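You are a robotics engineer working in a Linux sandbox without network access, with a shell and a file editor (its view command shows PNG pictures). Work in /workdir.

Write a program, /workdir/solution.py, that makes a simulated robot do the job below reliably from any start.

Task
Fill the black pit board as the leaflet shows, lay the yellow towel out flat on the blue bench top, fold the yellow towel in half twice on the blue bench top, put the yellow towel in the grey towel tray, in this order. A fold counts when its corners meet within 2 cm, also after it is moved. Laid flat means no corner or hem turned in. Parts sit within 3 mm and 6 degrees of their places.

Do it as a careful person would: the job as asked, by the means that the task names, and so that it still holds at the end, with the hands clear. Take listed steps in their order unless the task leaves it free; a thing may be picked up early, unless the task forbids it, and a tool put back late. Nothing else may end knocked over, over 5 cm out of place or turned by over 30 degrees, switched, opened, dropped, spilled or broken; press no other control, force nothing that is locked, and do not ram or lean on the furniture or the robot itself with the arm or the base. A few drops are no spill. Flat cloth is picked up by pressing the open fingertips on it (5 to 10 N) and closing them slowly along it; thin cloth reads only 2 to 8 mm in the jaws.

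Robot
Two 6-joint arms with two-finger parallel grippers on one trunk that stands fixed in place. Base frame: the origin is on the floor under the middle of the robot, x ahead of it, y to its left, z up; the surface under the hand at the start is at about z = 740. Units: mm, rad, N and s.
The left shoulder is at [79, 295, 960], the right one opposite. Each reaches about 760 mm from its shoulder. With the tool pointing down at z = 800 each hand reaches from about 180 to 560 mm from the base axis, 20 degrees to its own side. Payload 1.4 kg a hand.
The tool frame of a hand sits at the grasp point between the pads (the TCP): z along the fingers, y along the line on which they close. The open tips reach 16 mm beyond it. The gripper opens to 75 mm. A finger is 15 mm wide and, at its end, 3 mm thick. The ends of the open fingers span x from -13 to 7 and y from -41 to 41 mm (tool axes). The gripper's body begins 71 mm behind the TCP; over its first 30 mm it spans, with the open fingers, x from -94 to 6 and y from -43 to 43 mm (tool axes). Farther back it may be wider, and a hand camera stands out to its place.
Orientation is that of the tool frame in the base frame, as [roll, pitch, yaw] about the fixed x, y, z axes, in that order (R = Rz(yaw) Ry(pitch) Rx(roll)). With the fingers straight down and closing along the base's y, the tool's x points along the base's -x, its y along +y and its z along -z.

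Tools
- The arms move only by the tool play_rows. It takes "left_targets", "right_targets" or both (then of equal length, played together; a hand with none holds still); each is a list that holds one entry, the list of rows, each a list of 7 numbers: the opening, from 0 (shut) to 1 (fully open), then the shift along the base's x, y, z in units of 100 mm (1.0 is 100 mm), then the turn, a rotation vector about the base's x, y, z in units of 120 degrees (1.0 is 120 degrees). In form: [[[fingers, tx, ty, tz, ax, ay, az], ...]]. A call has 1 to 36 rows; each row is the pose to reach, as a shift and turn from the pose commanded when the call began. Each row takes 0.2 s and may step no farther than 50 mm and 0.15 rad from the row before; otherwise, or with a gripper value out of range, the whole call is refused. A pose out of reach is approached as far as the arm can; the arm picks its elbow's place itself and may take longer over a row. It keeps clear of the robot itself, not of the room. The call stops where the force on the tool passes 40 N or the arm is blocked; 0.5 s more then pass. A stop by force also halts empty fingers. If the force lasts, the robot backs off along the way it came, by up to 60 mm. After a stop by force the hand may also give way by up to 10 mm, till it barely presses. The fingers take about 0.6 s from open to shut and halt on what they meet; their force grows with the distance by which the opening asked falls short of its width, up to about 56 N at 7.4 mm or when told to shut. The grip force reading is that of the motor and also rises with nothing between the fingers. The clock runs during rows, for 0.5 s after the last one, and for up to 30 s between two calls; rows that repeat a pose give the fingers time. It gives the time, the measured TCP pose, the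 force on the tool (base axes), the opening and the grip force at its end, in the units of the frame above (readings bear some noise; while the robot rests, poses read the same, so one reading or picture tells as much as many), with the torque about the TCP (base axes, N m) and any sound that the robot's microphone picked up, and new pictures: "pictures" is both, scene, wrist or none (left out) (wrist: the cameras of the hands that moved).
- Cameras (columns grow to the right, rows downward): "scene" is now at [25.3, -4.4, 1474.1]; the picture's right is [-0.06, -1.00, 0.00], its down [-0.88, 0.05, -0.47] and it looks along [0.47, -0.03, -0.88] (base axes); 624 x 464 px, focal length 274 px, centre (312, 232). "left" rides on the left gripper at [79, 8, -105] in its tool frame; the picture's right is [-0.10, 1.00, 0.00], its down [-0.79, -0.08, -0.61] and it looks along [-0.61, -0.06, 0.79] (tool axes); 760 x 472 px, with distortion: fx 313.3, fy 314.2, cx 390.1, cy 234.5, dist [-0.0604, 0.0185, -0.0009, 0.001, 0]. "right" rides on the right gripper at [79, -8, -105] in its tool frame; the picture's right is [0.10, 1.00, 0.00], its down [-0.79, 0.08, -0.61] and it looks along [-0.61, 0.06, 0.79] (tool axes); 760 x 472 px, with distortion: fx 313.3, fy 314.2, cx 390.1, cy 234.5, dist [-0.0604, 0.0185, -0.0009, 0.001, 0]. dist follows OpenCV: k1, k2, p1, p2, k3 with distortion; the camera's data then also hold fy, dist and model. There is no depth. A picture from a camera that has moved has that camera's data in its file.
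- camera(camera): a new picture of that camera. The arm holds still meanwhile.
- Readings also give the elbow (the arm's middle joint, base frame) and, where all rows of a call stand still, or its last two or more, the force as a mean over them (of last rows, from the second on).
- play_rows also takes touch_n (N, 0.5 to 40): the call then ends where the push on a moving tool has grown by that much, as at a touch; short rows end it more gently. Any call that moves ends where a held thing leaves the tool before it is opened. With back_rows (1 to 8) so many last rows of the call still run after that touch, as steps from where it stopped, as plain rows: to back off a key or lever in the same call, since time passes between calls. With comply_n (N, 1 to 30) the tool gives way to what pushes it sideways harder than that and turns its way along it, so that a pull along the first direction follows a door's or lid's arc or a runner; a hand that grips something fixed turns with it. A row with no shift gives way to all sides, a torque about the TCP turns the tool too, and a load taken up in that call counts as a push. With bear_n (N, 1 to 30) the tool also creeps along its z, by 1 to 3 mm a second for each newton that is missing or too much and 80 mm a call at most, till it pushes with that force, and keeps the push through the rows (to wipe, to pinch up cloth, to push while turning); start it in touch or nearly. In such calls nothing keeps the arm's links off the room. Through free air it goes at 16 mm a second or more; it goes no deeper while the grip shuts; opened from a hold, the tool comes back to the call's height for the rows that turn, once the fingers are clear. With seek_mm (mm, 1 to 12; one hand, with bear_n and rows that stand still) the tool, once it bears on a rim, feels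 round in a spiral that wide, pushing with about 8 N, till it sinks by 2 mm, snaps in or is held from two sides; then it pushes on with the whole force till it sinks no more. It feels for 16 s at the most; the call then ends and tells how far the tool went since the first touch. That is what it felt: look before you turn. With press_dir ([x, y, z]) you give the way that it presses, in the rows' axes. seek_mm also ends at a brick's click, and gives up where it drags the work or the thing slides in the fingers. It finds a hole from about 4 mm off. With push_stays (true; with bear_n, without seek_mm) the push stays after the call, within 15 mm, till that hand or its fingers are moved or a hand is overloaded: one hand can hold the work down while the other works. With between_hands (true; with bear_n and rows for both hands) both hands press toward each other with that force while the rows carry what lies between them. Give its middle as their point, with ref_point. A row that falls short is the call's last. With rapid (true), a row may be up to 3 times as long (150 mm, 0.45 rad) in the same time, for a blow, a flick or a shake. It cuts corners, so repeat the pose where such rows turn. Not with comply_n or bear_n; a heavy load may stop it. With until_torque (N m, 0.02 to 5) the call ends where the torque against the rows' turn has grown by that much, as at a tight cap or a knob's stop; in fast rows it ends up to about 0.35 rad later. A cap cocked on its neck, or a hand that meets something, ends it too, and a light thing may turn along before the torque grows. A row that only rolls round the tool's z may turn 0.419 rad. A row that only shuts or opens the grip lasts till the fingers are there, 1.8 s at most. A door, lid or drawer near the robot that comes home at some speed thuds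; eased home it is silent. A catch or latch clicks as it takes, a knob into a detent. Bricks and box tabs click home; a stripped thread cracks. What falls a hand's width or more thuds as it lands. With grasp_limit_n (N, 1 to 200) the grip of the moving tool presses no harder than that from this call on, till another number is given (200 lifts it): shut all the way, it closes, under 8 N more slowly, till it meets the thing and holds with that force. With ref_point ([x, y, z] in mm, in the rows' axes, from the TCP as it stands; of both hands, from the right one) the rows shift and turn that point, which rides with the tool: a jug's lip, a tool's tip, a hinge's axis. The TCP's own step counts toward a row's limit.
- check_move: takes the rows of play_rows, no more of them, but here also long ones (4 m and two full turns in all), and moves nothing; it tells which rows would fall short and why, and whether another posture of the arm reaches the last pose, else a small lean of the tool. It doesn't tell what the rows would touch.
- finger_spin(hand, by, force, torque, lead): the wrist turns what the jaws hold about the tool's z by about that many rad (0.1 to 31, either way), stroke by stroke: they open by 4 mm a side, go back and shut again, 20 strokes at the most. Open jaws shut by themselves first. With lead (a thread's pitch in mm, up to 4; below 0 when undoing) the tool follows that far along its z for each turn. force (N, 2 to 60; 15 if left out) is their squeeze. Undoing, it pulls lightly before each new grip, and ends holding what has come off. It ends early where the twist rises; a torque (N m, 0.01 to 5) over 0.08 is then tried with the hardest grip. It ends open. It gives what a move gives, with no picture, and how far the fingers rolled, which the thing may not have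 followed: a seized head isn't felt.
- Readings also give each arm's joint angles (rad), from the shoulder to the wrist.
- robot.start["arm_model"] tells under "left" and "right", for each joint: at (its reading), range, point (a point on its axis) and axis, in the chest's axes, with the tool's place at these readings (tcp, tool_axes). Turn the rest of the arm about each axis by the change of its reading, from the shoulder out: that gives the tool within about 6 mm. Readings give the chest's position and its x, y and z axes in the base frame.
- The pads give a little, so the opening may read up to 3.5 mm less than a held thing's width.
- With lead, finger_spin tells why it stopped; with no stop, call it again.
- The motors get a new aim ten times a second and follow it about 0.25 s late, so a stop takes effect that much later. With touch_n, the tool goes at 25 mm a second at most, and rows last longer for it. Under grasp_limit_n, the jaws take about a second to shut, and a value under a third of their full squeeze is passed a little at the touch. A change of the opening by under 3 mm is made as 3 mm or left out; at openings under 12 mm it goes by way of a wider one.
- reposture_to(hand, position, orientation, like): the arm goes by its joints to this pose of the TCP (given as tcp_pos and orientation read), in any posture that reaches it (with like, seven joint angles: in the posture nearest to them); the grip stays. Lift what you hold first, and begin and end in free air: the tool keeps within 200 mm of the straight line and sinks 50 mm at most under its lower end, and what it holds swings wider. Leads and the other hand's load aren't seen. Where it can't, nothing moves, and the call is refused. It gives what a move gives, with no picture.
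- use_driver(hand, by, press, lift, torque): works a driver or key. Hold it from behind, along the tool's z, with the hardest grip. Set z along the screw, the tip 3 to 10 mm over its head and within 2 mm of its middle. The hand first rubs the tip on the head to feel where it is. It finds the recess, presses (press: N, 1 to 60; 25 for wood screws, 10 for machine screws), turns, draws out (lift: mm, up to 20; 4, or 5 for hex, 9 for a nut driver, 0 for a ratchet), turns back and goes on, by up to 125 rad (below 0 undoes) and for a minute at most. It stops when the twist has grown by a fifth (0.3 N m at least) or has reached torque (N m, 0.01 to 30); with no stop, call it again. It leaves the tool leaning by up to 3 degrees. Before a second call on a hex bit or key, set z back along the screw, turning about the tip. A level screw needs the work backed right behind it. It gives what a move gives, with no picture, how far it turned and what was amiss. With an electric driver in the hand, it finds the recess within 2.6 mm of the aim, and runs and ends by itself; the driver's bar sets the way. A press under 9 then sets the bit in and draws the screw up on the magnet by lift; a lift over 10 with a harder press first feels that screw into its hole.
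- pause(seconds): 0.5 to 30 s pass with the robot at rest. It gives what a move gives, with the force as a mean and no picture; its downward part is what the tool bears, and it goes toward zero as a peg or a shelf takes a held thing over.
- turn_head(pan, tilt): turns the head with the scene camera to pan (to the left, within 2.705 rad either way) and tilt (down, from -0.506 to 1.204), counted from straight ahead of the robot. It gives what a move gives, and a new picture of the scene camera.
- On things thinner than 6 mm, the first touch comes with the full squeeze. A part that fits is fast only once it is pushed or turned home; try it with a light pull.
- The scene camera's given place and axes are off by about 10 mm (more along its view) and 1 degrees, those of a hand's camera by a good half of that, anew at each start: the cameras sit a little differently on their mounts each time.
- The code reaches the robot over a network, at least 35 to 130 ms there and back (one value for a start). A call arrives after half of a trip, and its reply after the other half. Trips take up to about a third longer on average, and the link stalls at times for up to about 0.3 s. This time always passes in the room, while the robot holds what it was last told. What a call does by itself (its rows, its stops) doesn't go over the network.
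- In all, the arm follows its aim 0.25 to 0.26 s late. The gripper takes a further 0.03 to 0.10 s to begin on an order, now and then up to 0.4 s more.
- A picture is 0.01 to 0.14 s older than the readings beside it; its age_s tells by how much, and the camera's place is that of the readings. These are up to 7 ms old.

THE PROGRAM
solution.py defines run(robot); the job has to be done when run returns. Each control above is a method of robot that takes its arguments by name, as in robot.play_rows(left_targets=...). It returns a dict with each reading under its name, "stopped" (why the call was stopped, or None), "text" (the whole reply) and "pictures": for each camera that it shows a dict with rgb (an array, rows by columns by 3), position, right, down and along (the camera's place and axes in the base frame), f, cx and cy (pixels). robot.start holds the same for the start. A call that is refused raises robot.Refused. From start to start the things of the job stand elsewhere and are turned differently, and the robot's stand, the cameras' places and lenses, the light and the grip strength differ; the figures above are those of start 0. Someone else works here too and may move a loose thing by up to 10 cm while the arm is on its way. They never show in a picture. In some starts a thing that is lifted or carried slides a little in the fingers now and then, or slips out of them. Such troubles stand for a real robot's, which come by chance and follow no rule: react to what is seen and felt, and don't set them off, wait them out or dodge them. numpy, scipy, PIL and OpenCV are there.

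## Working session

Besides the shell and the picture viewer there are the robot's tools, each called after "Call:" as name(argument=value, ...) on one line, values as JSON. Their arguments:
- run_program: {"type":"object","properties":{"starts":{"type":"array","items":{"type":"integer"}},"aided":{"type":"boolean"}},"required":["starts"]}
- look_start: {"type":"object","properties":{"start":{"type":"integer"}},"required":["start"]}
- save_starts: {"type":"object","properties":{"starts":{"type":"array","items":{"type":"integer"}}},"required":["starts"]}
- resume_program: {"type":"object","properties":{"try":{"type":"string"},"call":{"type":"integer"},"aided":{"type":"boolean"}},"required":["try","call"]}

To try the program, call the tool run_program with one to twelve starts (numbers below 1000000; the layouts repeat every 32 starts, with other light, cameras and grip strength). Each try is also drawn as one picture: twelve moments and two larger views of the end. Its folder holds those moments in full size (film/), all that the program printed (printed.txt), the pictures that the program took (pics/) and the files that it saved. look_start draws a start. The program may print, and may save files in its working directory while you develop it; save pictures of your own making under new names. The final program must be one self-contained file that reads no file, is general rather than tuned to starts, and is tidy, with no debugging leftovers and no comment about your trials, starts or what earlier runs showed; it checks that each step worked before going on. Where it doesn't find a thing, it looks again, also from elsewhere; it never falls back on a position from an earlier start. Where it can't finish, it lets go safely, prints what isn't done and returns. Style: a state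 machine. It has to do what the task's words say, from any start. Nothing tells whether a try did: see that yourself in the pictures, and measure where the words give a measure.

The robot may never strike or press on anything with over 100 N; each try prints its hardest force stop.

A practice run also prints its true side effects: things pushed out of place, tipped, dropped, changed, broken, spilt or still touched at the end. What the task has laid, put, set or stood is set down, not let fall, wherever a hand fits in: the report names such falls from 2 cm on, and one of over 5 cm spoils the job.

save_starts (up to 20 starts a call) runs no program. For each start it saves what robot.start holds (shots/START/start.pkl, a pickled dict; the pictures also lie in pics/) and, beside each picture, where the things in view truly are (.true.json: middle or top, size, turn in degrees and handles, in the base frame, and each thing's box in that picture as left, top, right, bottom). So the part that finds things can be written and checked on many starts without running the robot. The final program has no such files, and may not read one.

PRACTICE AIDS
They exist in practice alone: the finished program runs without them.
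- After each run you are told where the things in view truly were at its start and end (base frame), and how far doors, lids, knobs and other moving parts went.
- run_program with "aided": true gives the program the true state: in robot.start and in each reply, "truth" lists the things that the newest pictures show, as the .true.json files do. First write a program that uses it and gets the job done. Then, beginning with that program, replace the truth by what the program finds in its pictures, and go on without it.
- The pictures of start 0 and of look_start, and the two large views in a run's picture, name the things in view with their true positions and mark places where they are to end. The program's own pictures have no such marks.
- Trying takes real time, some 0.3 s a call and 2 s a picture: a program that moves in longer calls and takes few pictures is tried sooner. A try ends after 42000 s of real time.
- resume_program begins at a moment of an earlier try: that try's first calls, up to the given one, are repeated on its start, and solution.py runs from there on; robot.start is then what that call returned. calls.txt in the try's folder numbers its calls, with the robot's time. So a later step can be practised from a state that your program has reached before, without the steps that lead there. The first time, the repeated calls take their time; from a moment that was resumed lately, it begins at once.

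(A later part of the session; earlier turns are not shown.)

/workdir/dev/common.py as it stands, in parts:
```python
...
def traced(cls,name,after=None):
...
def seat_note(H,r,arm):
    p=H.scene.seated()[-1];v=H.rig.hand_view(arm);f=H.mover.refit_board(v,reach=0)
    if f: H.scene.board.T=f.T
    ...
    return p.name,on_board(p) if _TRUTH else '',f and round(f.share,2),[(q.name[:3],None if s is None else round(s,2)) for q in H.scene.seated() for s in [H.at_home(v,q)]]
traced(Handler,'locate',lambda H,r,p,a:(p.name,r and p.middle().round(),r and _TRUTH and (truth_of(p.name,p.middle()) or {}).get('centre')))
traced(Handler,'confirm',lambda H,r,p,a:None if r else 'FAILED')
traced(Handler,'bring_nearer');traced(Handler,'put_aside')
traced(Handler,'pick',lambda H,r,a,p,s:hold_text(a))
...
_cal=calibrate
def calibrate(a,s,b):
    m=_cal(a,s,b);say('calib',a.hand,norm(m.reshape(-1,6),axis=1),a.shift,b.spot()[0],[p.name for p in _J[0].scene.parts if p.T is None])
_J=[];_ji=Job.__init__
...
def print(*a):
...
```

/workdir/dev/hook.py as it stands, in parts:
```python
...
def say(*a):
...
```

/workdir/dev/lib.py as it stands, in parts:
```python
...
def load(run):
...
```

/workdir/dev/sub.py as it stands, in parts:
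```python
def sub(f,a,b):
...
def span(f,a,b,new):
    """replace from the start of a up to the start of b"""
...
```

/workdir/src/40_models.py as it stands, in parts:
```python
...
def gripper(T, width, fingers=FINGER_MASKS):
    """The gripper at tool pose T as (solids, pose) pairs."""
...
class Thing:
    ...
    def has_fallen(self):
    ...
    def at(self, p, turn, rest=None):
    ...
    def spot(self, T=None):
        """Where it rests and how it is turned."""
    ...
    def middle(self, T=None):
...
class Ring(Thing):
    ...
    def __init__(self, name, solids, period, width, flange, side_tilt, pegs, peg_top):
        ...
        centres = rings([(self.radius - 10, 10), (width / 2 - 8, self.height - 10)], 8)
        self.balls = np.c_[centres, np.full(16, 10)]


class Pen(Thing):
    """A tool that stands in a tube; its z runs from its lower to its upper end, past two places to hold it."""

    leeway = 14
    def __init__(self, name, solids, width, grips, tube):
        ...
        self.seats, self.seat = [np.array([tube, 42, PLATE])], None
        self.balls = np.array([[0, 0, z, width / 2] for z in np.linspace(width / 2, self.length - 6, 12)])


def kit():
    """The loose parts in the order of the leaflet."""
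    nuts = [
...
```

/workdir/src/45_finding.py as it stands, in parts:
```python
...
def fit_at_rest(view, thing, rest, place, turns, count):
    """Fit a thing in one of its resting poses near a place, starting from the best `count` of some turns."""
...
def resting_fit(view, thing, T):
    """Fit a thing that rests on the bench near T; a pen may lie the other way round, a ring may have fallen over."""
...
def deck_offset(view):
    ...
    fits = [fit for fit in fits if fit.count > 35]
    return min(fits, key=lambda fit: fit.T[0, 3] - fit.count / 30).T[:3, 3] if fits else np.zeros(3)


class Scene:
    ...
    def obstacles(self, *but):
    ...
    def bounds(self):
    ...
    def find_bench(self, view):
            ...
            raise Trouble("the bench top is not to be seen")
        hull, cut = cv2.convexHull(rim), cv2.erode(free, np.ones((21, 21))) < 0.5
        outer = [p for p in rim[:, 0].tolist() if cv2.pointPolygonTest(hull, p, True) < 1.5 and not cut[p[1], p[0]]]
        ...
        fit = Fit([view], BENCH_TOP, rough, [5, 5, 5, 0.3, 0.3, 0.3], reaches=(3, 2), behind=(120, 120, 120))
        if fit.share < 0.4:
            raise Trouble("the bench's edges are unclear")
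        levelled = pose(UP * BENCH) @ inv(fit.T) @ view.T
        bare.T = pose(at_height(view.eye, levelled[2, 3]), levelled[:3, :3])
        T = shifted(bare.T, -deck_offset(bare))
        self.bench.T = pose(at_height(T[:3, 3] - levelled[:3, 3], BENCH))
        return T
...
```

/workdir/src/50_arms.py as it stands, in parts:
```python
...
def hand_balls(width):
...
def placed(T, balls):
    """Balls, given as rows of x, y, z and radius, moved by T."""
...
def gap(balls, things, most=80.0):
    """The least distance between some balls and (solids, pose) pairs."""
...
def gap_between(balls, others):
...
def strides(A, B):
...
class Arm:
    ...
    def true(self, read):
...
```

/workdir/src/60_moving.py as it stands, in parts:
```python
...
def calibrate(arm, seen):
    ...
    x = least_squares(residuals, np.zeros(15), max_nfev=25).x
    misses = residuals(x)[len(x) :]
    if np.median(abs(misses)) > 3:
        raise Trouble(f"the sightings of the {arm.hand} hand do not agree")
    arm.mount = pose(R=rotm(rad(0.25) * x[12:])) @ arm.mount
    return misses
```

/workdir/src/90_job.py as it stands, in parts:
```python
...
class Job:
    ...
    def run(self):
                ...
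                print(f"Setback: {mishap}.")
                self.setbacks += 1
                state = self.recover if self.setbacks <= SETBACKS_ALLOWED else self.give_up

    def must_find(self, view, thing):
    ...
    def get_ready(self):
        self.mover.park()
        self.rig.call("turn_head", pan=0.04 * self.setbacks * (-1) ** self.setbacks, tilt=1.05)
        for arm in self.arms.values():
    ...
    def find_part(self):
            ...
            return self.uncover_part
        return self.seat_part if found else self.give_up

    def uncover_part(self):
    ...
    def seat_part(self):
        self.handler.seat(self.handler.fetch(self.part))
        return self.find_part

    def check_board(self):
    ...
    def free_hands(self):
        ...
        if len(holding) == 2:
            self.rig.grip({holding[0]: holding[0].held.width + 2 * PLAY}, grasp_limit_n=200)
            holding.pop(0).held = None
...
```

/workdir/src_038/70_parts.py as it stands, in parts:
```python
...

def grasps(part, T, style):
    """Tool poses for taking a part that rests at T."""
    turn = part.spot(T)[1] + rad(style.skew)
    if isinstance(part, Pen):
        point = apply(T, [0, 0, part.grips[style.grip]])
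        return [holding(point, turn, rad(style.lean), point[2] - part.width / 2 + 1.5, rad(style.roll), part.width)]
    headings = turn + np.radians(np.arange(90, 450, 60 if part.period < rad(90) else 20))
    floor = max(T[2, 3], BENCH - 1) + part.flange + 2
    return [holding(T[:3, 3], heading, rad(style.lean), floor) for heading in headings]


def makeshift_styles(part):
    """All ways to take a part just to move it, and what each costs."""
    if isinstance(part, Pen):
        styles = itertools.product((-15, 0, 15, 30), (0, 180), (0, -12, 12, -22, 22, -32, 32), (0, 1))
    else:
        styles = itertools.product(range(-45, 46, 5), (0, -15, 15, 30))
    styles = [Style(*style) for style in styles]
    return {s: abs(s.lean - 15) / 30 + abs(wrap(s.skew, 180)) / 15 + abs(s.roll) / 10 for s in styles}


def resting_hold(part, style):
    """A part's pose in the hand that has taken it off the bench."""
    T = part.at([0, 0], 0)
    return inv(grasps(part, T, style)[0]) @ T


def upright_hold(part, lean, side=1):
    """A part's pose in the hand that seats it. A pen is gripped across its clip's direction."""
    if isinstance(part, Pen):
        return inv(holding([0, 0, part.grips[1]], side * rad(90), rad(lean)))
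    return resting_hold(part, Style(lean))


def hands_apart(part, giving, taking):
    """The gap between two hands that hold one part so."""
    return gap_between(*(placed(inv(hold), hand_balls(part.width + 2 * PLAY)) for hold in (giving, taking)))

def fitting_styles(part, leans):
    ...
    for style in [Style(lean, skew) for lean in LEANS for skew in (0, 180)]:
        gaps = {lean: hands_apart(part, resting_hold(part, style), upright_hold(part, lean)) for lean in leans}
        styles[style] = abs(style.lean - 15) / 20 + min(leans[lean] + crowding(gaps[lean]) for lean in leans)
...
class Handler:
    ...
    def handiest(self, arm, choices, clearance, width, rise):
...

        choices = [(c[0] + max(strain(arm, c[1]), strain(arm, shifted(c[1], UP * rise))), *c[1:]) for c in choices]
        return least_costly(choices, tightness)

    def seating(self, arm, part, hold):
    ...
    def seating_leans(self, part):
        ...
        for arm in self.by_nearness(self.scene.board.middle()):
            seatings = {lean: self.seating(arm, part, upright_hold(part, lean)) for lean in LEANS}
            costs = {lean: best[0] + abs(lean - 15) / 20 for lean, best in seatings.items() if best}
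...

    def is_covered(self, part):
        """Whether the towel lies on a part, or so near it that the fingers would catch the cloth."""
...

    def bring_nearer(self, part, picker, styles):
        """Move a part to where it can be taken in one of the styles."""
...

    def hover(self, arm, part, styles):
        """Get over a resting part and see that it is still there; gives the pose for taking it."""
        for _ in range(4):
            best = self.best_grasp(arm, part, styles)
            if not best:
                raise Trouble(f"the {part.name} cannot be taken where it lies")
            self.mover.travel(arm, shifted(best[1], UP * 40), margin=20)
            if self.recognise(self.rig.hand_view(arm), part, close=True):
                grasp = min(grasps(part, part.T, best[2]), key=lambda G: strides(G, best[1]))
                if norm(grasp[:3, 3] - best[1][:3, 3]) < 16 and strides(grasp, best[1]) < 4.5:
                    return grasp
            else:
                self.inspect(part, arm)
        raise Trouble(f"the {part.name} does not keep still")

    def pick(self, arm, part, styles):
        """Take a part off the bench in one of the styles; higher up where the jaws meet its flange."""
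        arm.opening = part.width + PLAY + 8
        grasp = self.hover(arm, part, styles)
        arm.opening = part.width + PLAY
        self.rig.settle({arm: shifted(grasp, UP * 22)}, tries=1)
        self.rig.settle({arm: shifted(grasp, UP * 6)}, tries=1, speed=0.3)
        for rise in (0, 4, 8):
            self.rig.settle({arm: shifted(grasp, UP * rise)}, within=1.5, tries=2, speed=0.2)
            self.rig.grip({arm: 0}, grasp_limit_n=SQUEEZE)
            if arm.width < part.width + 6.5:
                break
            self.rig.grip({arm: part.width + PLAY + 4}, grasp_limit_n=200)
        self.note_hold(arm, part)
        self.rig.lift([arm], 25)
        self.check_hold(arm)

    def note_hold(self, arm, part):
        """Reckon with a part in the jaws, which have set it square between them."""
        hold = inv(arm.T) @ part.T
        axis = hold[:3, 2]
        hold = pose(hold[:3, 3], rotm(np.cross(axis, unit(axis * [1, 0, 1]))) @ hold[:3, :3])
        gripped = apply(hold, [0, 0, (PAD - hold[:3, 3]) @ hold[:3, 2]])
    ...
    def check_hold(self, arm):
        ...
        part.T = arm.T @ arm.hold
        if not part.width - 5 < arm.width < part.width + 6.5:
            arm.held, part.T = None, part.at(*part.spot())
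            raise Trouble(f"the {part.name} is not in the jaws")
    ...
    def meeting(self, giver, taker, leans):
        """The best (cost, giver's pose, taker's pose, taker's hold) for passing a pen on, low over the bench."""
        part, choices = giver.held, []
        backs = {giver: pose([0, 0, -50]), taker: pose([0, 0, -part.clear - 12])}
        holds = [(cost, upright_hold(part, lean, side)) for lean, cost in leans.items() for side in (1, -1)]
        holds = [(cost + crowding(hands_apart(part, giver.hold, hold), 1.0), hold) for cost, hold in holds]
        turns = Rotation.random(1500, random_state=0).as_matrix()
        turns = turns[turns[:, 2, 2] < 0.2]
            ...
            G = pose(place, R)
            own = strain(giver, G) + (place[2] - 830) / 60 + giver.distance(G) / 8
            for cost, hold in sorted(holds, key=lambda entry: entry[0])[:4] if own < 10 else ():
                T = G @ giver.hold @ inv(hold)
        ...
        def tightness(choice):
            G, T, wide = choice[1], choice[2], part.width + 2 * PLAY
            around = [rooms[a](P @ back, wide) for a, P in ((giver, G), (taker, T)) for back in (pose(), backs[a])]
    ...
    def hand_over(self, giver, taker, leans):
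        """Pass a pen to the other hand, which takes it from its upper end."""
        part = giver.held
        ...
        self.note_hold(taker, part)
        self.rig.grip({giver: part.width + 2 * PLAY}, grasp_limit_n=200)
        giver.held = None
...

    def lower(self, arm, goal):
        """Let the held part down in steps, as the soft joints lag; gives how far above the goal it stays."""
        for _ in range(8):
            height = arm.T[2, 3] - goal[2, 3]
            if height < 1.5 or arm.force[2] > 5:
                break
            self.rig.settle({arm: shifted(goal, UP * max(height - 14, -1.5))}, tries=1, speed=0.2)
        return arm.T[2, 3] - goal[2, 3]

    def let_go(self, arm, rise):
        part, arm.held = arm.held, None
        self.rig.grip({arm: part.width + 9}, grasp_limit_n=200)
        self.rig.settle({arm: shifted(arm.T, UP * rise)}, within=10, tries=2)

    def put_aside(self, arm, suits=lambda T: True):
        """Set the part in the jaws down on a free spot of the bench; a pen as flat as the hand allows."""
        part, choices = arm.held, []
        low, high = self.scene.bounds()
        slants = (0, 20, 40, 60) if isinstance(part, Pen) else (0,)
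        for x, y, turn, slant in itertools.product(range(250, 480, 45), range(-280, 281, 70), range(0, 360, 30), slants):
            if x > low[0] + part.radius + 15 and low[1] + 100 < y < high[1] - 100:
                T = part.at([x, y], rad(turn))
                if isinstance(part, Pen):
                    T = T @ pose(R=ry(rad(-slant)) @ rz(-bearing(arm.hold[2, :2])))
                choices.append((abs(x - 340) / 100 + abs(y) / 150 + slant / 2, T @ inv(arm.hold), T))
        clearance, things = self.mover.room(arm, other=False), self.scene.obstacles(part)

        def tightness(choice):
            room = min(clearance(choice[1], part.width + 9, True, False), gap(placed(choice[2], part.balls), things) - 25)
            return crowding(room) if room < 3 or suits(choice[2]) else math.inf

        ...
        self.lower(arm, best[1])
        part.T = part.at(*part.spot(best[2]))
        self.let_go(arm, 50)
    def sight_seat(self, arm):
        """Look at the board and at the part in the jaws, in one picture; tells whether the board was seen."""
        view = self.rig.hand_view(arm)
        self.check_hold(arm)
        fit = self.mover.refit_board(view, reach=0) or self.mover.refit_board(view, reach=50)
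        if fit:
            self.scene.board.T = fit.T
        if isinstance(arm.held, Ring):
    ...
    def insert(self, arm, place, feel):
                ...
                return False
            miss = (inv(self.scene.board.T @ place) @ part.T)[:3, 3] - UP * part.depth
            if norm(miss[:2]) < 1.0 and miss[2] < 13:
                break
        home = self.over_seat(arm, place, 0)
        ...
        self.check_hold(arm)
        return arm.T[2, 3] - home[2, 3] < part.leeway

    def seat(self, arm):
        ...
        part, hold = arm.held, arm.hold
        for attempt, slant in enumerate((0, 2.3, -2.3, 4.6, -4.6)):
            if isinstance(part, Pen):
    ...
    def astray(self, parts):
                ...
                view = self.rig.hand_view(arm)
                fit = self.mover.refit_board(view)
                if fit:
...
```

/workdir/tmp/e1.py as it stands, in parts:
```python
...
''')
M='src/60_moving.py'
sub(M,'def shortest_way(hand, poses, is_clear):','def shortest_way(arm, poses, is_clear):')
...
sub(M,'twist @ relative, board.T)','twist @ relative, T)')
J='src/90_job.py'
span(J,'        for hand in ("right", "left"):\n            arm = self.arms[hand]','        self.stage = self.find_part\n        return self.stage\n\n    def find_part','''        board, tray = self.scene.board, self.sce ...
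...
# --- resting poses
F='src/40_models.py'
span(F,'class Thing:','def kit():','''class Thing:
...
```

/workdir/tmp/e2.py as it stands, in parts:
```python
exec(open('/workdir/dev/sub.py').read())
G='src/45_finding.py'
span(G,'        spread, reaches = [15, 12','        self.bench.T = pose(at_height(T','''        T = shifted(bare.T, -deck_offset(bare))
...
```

View /workdir/tmp/a.png

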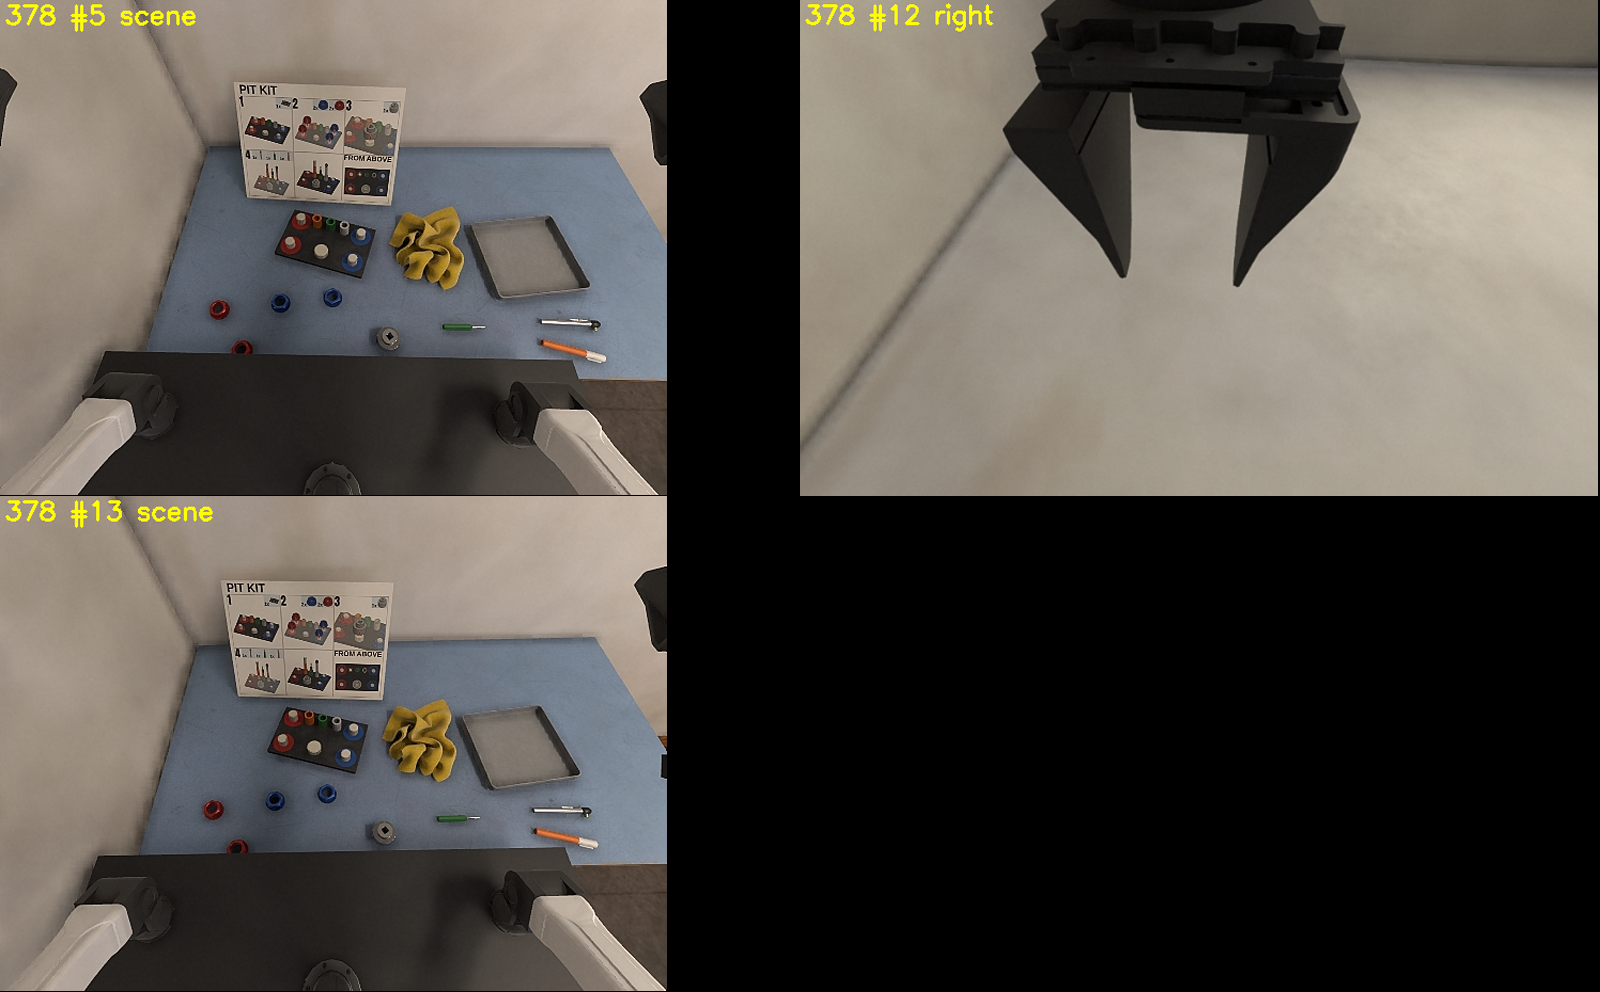

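```bash
cd /workdir; cat > tmp/e3.py <<'E'
exec(open('/workdir/dev/sub.py').read())
G='src/45_finding.py'
sub(G,'cv2.erode(free, np.ones((21, 21))) < 0.5','cv2.erode(free, np.ones((21, 21)), borderValue=0) < 0.5')
sub(G,'''    return min(fits, key=lambda fit: fit.T[0, 3] - fit.count / 30).T[:3, 3] if fits else np.zeros(3)
''','''    if not fits:
        return np.zeros(3)
    nearest, clearest = min(fits, key=lambda fit: fit.T[0, 3] - fit.count / 30), max(fits, key=lambda fit: fit.count)
    return np.array([nearest.T[0, 3], clearest.T[1, 3], 0])
''')
sub(G,'''        levelled = pose(UP * BENCH) @ inv(fit.T) @ view.T
''','''        levelled = pose(UP * BENCH) @ inv(fit.T) @ view.T
        if abs(levelled[2, 3] - view.eye[2]) > 55:
            raise Trouble("the bench's edges do not fit its size")
''')
sub(G,'''        if fit.share < 0.4:
            raise Trouble("the bench's edges are unclear")
        levelled = pose(UP * BENCH) @ inv(fit.T) @ view.T
        if abs(levelled[2, 3] - view.eye[2]) > 55:
            raise Trouble("the bench's edges do not fit its size")
''','''        levelled = pose(UP * BENCH) @ inv(fit.T) @ view.T
        if fit.share < 0.4 or abs(levelled[2, 3] - view.eye[2]) > 55:
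            raise Trouble("the bench's edges are unclear")
''')
P='src/70_parts.py'
span(P,'def grasps(part, T, style):','def hands_apart','''def grasps(part, T, style):
    """Tool poses for taking a part that rests at T. A ring that has fallen over is taken by its flange."""
    turn, lean = part.spot(T)[1] + rad(style.skew), rad(style.lean)
    if isinstance(part, Pen):
        point = apply(T, [0, 0, part.grips[style.grip]])
        return [holding(point, turn, lean, point[2] - part.width / 2 + 1.5, rad(style.roll), part.width)]
    headings = turn + np.radians(np.arange(90, 450, 60 if part.period < rad(90) else 20))
    if part.rest(T) is part.rests[0]:
        return [holding(T[:3, 3], heading, lean, max(T[2, 3], BENCH - 1) + part.flange + 2) for heading in headings]
    on_side, point = part.rest(T) is part.rests[2], apply(T, [0, 0, part.flange / 2])
    return [holding(point, heading, lean) for heading in ([turn, turn + math.pi] if on_side else headings)]


def makeshift_styles(part):
    """All ways to take a part just to move it, and what each costs."""
    if isinstance(part, Pen):
        styles = itertools.product((-15, 0, 15, 30), (0, 180), (0, -12, 12, -22, 22, -32, 32), (0, 1))
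    else:
        styles = itertools.product(range(-45, 46, 5), (0,) if part.has_fallen() else (0, -15, 15, 30))
    styles = [Style(*style) for style in styles]
    return {s: abs(s.lean - 15) / 30 + abs(wrap(s.skew, 180)) / 15 + abs(s.roll) / 10 for s in styles}


def resting_holds(part, style):
    """A part's poses in a hand that has taken it off the bench."""
    T = part.at([0, 0], 0)
    return [inv(grasp) @ T for grasp in grasps(part, T, style)]


def upright_holds(part, lean):
    """A part's poses in a hand that can seat it. A pen is gripped across its clip's direction."""
    if isinstance(part, Pen):
        return [inv(holding([0, 0, part.grips[1]], rad(heading), rad(lean))) for heading in (90, -90)]
    return resting_holds(part, Style(lean))


''')
sub(P,'return gap_between(*(placed(inv(hold), hand_balls(part.width + 2 * PLAY)) for hold in (giving, taking)))','return gap_between(*(placed(inv(hold), hand_balls(part.width + 2 * PLAY)) for hold in (giving, taking)))')
sub(P,'gaps = {lean: hands_apart(part, resting_hold(part, style), upright_hold(part, lean)) for lean in leans}','gaps = {lean: hands_apart(part, resting_holds(part, style)[0], upright_holds(part, lean)[0]) for lean in leans}')
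sub(P,'self.seating(arm, part, upright_hold(part, lean))','self.seating(arm, part, upright_holds(part, lean)[0])')
sub(P,'''        choices = [(c[0] + max(strain(arm, c[1]), strain(arm, shifted(c[1], UP * rise))), *c[1:]) for c in choices]
        return least_costly(choices, tightness)
''','''        def effort(T):
            return max(strain(arm, T), strain(arm, shifted(T, UP * rise))) + self.mover.whim(T)

        return least_costly([(cost + effort(T), T, *more) for cost, T, *more in choices], tightness)
''')
span(P,'        choices = [\n            (cost + arm.distance(G) / 6, G, style)','    def is_covered','''        T, choices = part.T if T is None else T, []
        for style, cost in styles.items():
            for G in grasps(part, T, style):
                askance = 0 if part.rest(T) is part.rests[0] else 5 * (1 - G[:3, 2] @ T[:3, 2])
                choices.append((cost + askance + arm.distance(G) / 6, G, style))
        return self.handiest(arm, choices, self.mover.room(arm, part, *but, other=False), part.girth(T) + PLAY, 40)

''')
F='src/40_models.py'
sub(F,'''        self.balls = np.c_[centres, np.full(16, 10)]
''','''        self.balls = np.c_[centres, np.full(16, 10)]

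    def girth(self, T):
        """Its width in jaws that take it where it rests at T."""
        return self.width if self.rest(T) is self.rests[0] else self.widest
''')
sub(F,'''self.length - 6, 12)])
''','''self.length - 6, 12)])

    def girth(self, _):
        return self.width
''')
sub(P,'''    def bring_nearer(self, part, picker, styles):''','''    def set_upright(self, part):
        """Turn a ring that has fallen over, by passing it from hand to hand."""
        styles = makeshift_styles(part)
        for giver in self.by_nearness(part.middle()):
            if self.best_grasp(giver, part, styles):
                taker = self.mover.other(giver)
                self.pick(giver, part, styles)
                self.hand_over(giver, taker, {lean: abs(lean - 20) / 20 for lean in LEANS})
                return self.put_aside(taker)
        raise Trouble(f"the {part.name} cannot be taken where it has fallen")

    def bring_nearer(self, part, picker, styles):''')
span(P,'    def hover(self, arm, part, styles):','    def note_hold','''    def hover(self, arm, part, styles):
        """Get over a resting part and see that it is still there; gives the pose for taking it."""
        rest = part.rest(part.T)
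        for _ in range(4):
            best = self.best_grasp(arm, part, styles)
            if not best:
                raise Trouble(f"the {part.name} cannot be taken where it lies")
            self.mover.travel(arm, shifted(best[1], UP * 40), margin=20)
            seen = self.recognise(self.rig.hand_view(arm), part, close=True)
            if not seen:
                self.inspect(part, arm)
            if part.rest(part.T) is not rest:
                raise Trouble(f"the {part.name} does not lie as it seemed to")
            grasp = min(grasps(part, part.T, best[2]), key=lambda G: strides(G, best[1]))
            if seen and norm(grasp[:3, 3] - best[1][:3, 3]) < 16 and strides(grasp, best[1]) < 4.5:
                return grasp
        raise Trouble(f"the {part.name} does not keep still")

    def pick(self, arm, part, styles):
        """Take a part off the bench in one of the styles; higher up where the jaws meet its flange."""
        width = part.girth(part.T)
        arm.opening = width + PLAY + 8
        grasp = self.hover(arm, part, styles)
        arm.opening = width + PLAY
        self.rig.settle({arm: shifted(grasp, UP * 22)}, tries=1)
        self.rig.settle({arm: shifted(grasp, UP * 6)}, tries=1, speed=0.3)
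        for rise in (0, 4, 8):
            self.rig.settle({arm: shifted(grasp, UP * rise)}, within=1.5, tries=2, speed=0.2)
            self.rig.grip({arm: 0}, grasp_limit_n=SQUEEZE)
            if arm.width < width + 6.5:
                break
            self.rig.grip({arm: width + PLAY + 4}, grasp_limit_n=200)
        self.note_hold(arm, part)
        self.rig.lift([arm], 25)
        self.check_hold(arm)

''')
sub(P,'if not part.width - 5 < arm.width < part.width + 6.5:\n            arm.held, part.T = None, part.at(*part.spot())','if not part.width - 5 < arm.width < part.widest + 3:\n            arm.held, part.T = None, part.at(*part.spot())')
sub(P,'"""The best (cost, giver\'s pose, taker\'s pose, taker\'s hold) for passing a pen on, low over the bench."""','"""The best (cost, giver\'s pose, taker\'s pose, taker\'s hold) for passing a part on, low over the bench."""')
sub(P,'''        holds = [(cost, upright_hold(part, lean, side)) for lean, cost in leans.items() for side in (1, -1)]
        holds = [(cost + crowding(hands_apart(part, giver.hold, hold), 1.0), hold) for cost, hold in holds]
''','''        holds = [(cost, hold) for lean, cost in leans.items() for hold in upright_holds(part, lean)]
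        holds = [(cost + crowding(hands_apart(part, giver.hold, hold), 1.0), hold) for cost, hold in holds]
        holds = sorted(holds, key=lambda entry: entry[0])[: 4 if isinstance(part, Pen) else 24]
''')
sub(P,'for cost, hold in sorted(holds, key=lambda entry: entry[0])[:4] if own < 10 else ():','for cost, hold in holds if own < 10 else ():')
sub(P,'own = strain(giver, G) + (place[2] - 830) / 60 + giver.distance(G) / 8','own = strain(giver, G) + (place[2] - 830) / 60 + giver.distance(G) / 8 + self.mover.whim(G)')
sub(P,'G, T, wide = choice[1], choice[2], part.width + 2 * PLAY','G, T, wide = choice[1], choice[2], max(giver.width, part.width) + 2 * PLAY')
sub(P,'"""Pass a pen to the other hand, which takes it from its upper end."""','"""Pass a part to the other hand, which takes it from its upper end."""')
sub(P,'self.rig.grip({giver: part.width + 2 * PLAY}, grasp_limit_n=200)','self.rig.grip({giver: giver.width + 2 * PLAY}, grasp_limit_n=200)')
span(P,'    def lower(self, arm, goal):','        clearance, things = self.mover.room(arm, other=False), self.scene.obstacles(part)','''    def lower(self, arm, goal):
        """Let the held part down in steps till it stalls, as the soft joints lag; gives how far it is from the goal."""
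        owed = 0.0
        for _ in range(8):
            height = arm.T[2, 3] - goal[2, 3]
            if height < 1.5 or arm.force[2] > 5 or owed > 18:
                break
            aim = max(height - 14, -1.5)
            self.rig.settle({arm: shifted(goal, UP * aim)}, tries=1, speed=0.2)
            owed += arm.T[2, 3] - goal[2, 3] - aim
        return arm.T[2, 3] - goal[2, 3]

    def let_go(self, arm, rise):
        part, arm.held = arm.held, None
        self.rig.grip({arm: max(arm.width, part.width) + 9}, grasp_limit_n=200)
        self.rig.settle({arm: shifted(arm.T, UP * rise)}, within=10, tries=2)

    def put_aside(self, arm, suits=lambda T: True):
        """Set the part in the jaws down on a free spot of the bench, as near to its usual rest as the hand allows."""
        part, choices = arm.held, []
        low, high = self.scene.bounds()
        ways = [(4 * k, rest) for k, rest in enumerate(part.rests)]
        if isinstance(part, Pen):
            ways = [(slant / 2, part.rests[0] @ pose(R=ry(rad(-slant)))) for slant in (0, 20, 40, 60)]
        for x, y, turn in itertools.product(range(250, 480, 45), range(-280, 281, 70), range(0, 360, 30)):
            if x > low[0] + part.radius + 15 and low[1] + 100 < y < high[1] - 100:
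                for cost, rest in ways:
                    T = part.at([x, y], rad(turn), rest) @ pose(R=rz(-bearing(arm.hold[2, :2])))
                    choices.append((abs(x - 340) / 100 + abs(y) / 150 + cost, T @ inv(arm.hold), T))
''')
sub(P,'room = min(clearance(choice[1], part.width + 9, True, False), gap(placed(choice[2], part.balls), things) - 25)','room = min(clearance(choice[1], arm.width + 10, True, False), gap(placed(choice[2], part.balls), things) - 25)')
sub(P,'part.T = part.at(*part.spot(best[2]))','part.T = part.at(*part.spot(best[2]), part.rest(best[2]))')
sub(P,'fit = self.mover.refit_board(view, reach=0) or self.mover.refit_board(view, reach=50)\n        if fit:\n            self.scene.board.T = fit.T','fit = self.mover.refit(view, board, reach=0) or self.mover.refit(view, board, reach=50)\n        if fit:\n            board.T = fit.T')
sub(P,'''        view = self.rig.hand_view(arm)
        self.check_hold(arm)
        fit = self.mover.refit(''','''        view, board = self.rig.hand_view(arm), self.scene.board
        self.check_hold(arm)
        fit = self.mover.refit(''')
sub(P,'fit = self.mover.refit_board(view)','fit = self.mover.refit(view, board)')
sub(P,'''        return arm.T[2, 3] - home[2, 3] < part.leeway
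''','''        miss = (inv(self.scene.board.T @ place) @ part.T)[:3, 3]
        return miss[2] < part.leeway and norm(miss[:2]) < 12
''')
sub(P,'(0, 2.3, -2.3, 4.6, -4.6)','(0, -2.3, 2.3, -4.6, 4.6)')
J='src/90_job.py'
sub(J,'pan=0.04 * self.setbacks * (-1) ** self.setbacks, tilt=1.05','pan=0.06 * math.sin(-2 * self.setbacks), tilt=1.05 - 0.02 * (self.setbacks % 3)')
sub(J,'''        return self.seat_part if found else self.give_up
''','''        if not found:
            return self.give_up
        return self.right_part if self.part.has_fallen() else self.seat_part

    def right_part(self):
        self.handler.set_upright(self.part)
        return self.find_part
''')
sub(J,'''        self.handler.seat(self.handler.fetch(self.part))
''','''        self.handler.seat(self.handler.fetch(self.part))
        self.mover.misses = 0
''')
sub(J,'''                self.setbacks += 1
''','''                self.setbacks += 1
                self.mover.misses += 1
''')
sub(J,'self.rig.grip({holding[0]: holding[0].held.width + 2 * PLAY}, grasp_limit_n=200)','self.rig.grip({holding[0]: holding[0].width + 2 * PLAY}, grasp_limit_n=200)')
sub('dev/common.py',"H.mover.refit_board(v,reach=0)","H.mover.refit(v,H.scene.board,reach=0)")
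span('dev/common.py','def calibrate(a,s,b):','_J=[]','''def calibrate(a,s):
    _cal(a,s);S=_J[0].scene
    say('calib',a.hand,[round(float(norm(offset(a.true(r)@rel,T)[:3])),1) for r,rel,T,w in s],a.shift,S.board.spot()[0],[p.name for p in S.parts if p.T is None])
''')
sub('dev/common.py',"traced(Handler,'bring_nearer');","traced(Handler,'bring_nearer');traced(Handler,'set_upright');")
sub('dev/common.py',"(p.name,r and p.middle().round(),","(p.name,r and (p.middle().round(),round(p.T[2,2],1)),")
M='src/60_moving.py'
sub(M,'''    misses = residuals(x)[len(x) :]
    if np.median(abs(misses)) > 3:''','''    if np.median(abs(residuals(x)[len(x) :])) > 3:''')
sub(M,'    return misses\n','')
E
python tmp/e3.py; grep -n "lying\|upright_hold(\|resting_hold(\|refit_board\|board_sightings" src/*.py dev/{common,towel_log,short,mock,mock_towel,fake}.py; python tmp/t22.py | grep -E "start(378|320|379|361)"
cat > tmp/t27.py <<'E'
exec(open('/workdir/dev/lib.py').read())
import re
parts={p.name:p for p in kit()}
for run in sys.argv[1:]:
    L=load(run);out=[]
    for n,(c,k,r,st) in enumerate(L[:260]):
        if n>38 and c=='camera' and k['camera']!='scene':
            h=k['camera'];a=st[h]
            if a['width']<40: continue
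            view=View(r['pictures'][h],a['T']@a['mount'],gripper(a['T'],a['width']))
            for t in r['truth']:
                nm='socket' if 'socket' in t['name'] else t['name']
                if nm in parts and isinstance(parts[nm],Ring) and 'centre' in t and t['centre'][2]<(756 if 'nut' in nm else 768):
                    p=parts[nm];cen=np.array(t['centre'],float);d=norm(cen-view.eye);uv=view.project(cen)
                    if d<340 and norm(uv-view.centre)<170:
                        t0=time.time();f=resting_fit(view,p,p.at(cen,0));k_=[i for i,q in enumerate(p.rests) if q is p.rest(f.T)][0]
                        place=p.spot(f.T)[0];ms=[fit_at_rest(view,p,q,place,np.radians(range(0,60 if i<2 else 360,15 if i<2 else 20)),3) for i,q in enumerate(p.rests)]
                        out.append((t['tilt'],k_,nm[:4],n+1,round(d),' '.join('%.2f/%d'%(m.share,m.count) for m in ms),round(time.time()-t0,1)))
    print(run,len(out),'right',sum((o[0]>90)==(o[1]==1) and o[1]!=2 for o in out))
    for o in [o for o in out if o[0]>20][:6]+[o for o in out if o[0]<=20 and (o[1] or float(o[5][:4])<.7)]: print('  ',*o)
    del L
E
python tmp/t27.py 038_start354 038_start382 038_start352 038_start377
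```

```text
036_start320 shift [ 1. -3. -5.] deck 0.56 101 [6. 3.] board err [0. 1.] 0.91 [101, 57, 19, 57, 101, 1]
038_start361 shift [-22.   7.  13.] deck 0.49 61 [22. -7.] board err [ 1. -0.] 0.92 [29, 14, 16, 5, 61, 61]
038_start378 shift [ 18.  -8. -17.] deck 0.97 106 [-18.   8.] board err [1. 0.] 0.91 [106, 5, 106, 3, 15, 3]
038_start379 shift [ 19.  -3. -15.] deck 0.48 93 [31.  3.] board err [-0.  1.] 0.92 [8, 12, 34, 49, 93, 10]
038_start354 39 right 12
   180 2 sock 157 226 0.38/32 0.00/0 0.83/15 0.2
   180 2 sock 159 173 0.25/27 0.00/0 0.82/18 0.2
   180 2 sock 161 227 0.35/29 0.00/0 0.78/14 0.2
   180 2 sock 165 179 0.31/33 0.00/0 0.74/17 0.2
   180 2 sock 167 226 0.39/33 0.00/0 0.78/14 0.2
   180 2 sock 171 179 0.29/31 0.00/0 0.74/17 0.2
038_start382 12 right 12
   180 1 blue 117 232 0.56/33 0.97/60 0.62/39 0.2
   180 1 blue 119 162 0.48/39 1.00/85 0.42/39 0.3
   180 1 blue 155 229 0.56/35 0.98/61 0.61/39 0.2
   180 1 blue 157 163 0.46/37 0.96/82 0.43/40 0.2
   180 1 blue 236 229 0.56/33 0.97/60 0.61/39 0.2
   180 1 blue 238 171 0.56/44 0.96/76 0.52/44 0.3
038_start352 9 right 9
038_start377 13 right 13
   0 0 blue 65 230 0.00/0 0.00/0 0.00/0 0.1
```

```bash
cd /workdir; ls; wc -l src/*; cat dev/build.sh
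```

```text
dev
pics
runs
shots
solution.py
src
src_038
start0
tmp
   108 src/10_geometry.py
    43 src/20_kinematics.py
   257 src/30_vision.py
   193 src/40_models.py
   241 src/45_finding.py
   115 src/47_towel_sight.py
   257 src/50_arms.py
   229 src/60_moving.py
   458 src/70_parts.py
   230 src/75_strokes.py
   302 src/80_towel.py
   208 src/90_job.py
  2641 total
#!/bin/bash
# build.sh [dev files...] : concatenates src (+ dev additions) into solution.py
cd /workdir
python - "$@" <<'P'
import glob,sys
parts=[open(f).read().strip('\n') for f in sorted(glob.glob('src/[0-9]*.py'))+sys.argv[1:]]
open('solution.py','w').write('\n\n\n'.join(parts)+'\n')
compile(open('solution.py').read(),'solution.py','exec')
P
grep -hoE '^(def |class )?[A-Za-z_]+( =|\(|:)' src/[0-9]*.py | sed -E 's/^(def|class) //; s/( =|\(|:)//' | sort | uniq -d | sed 's/^/DUPLICATE /'
```

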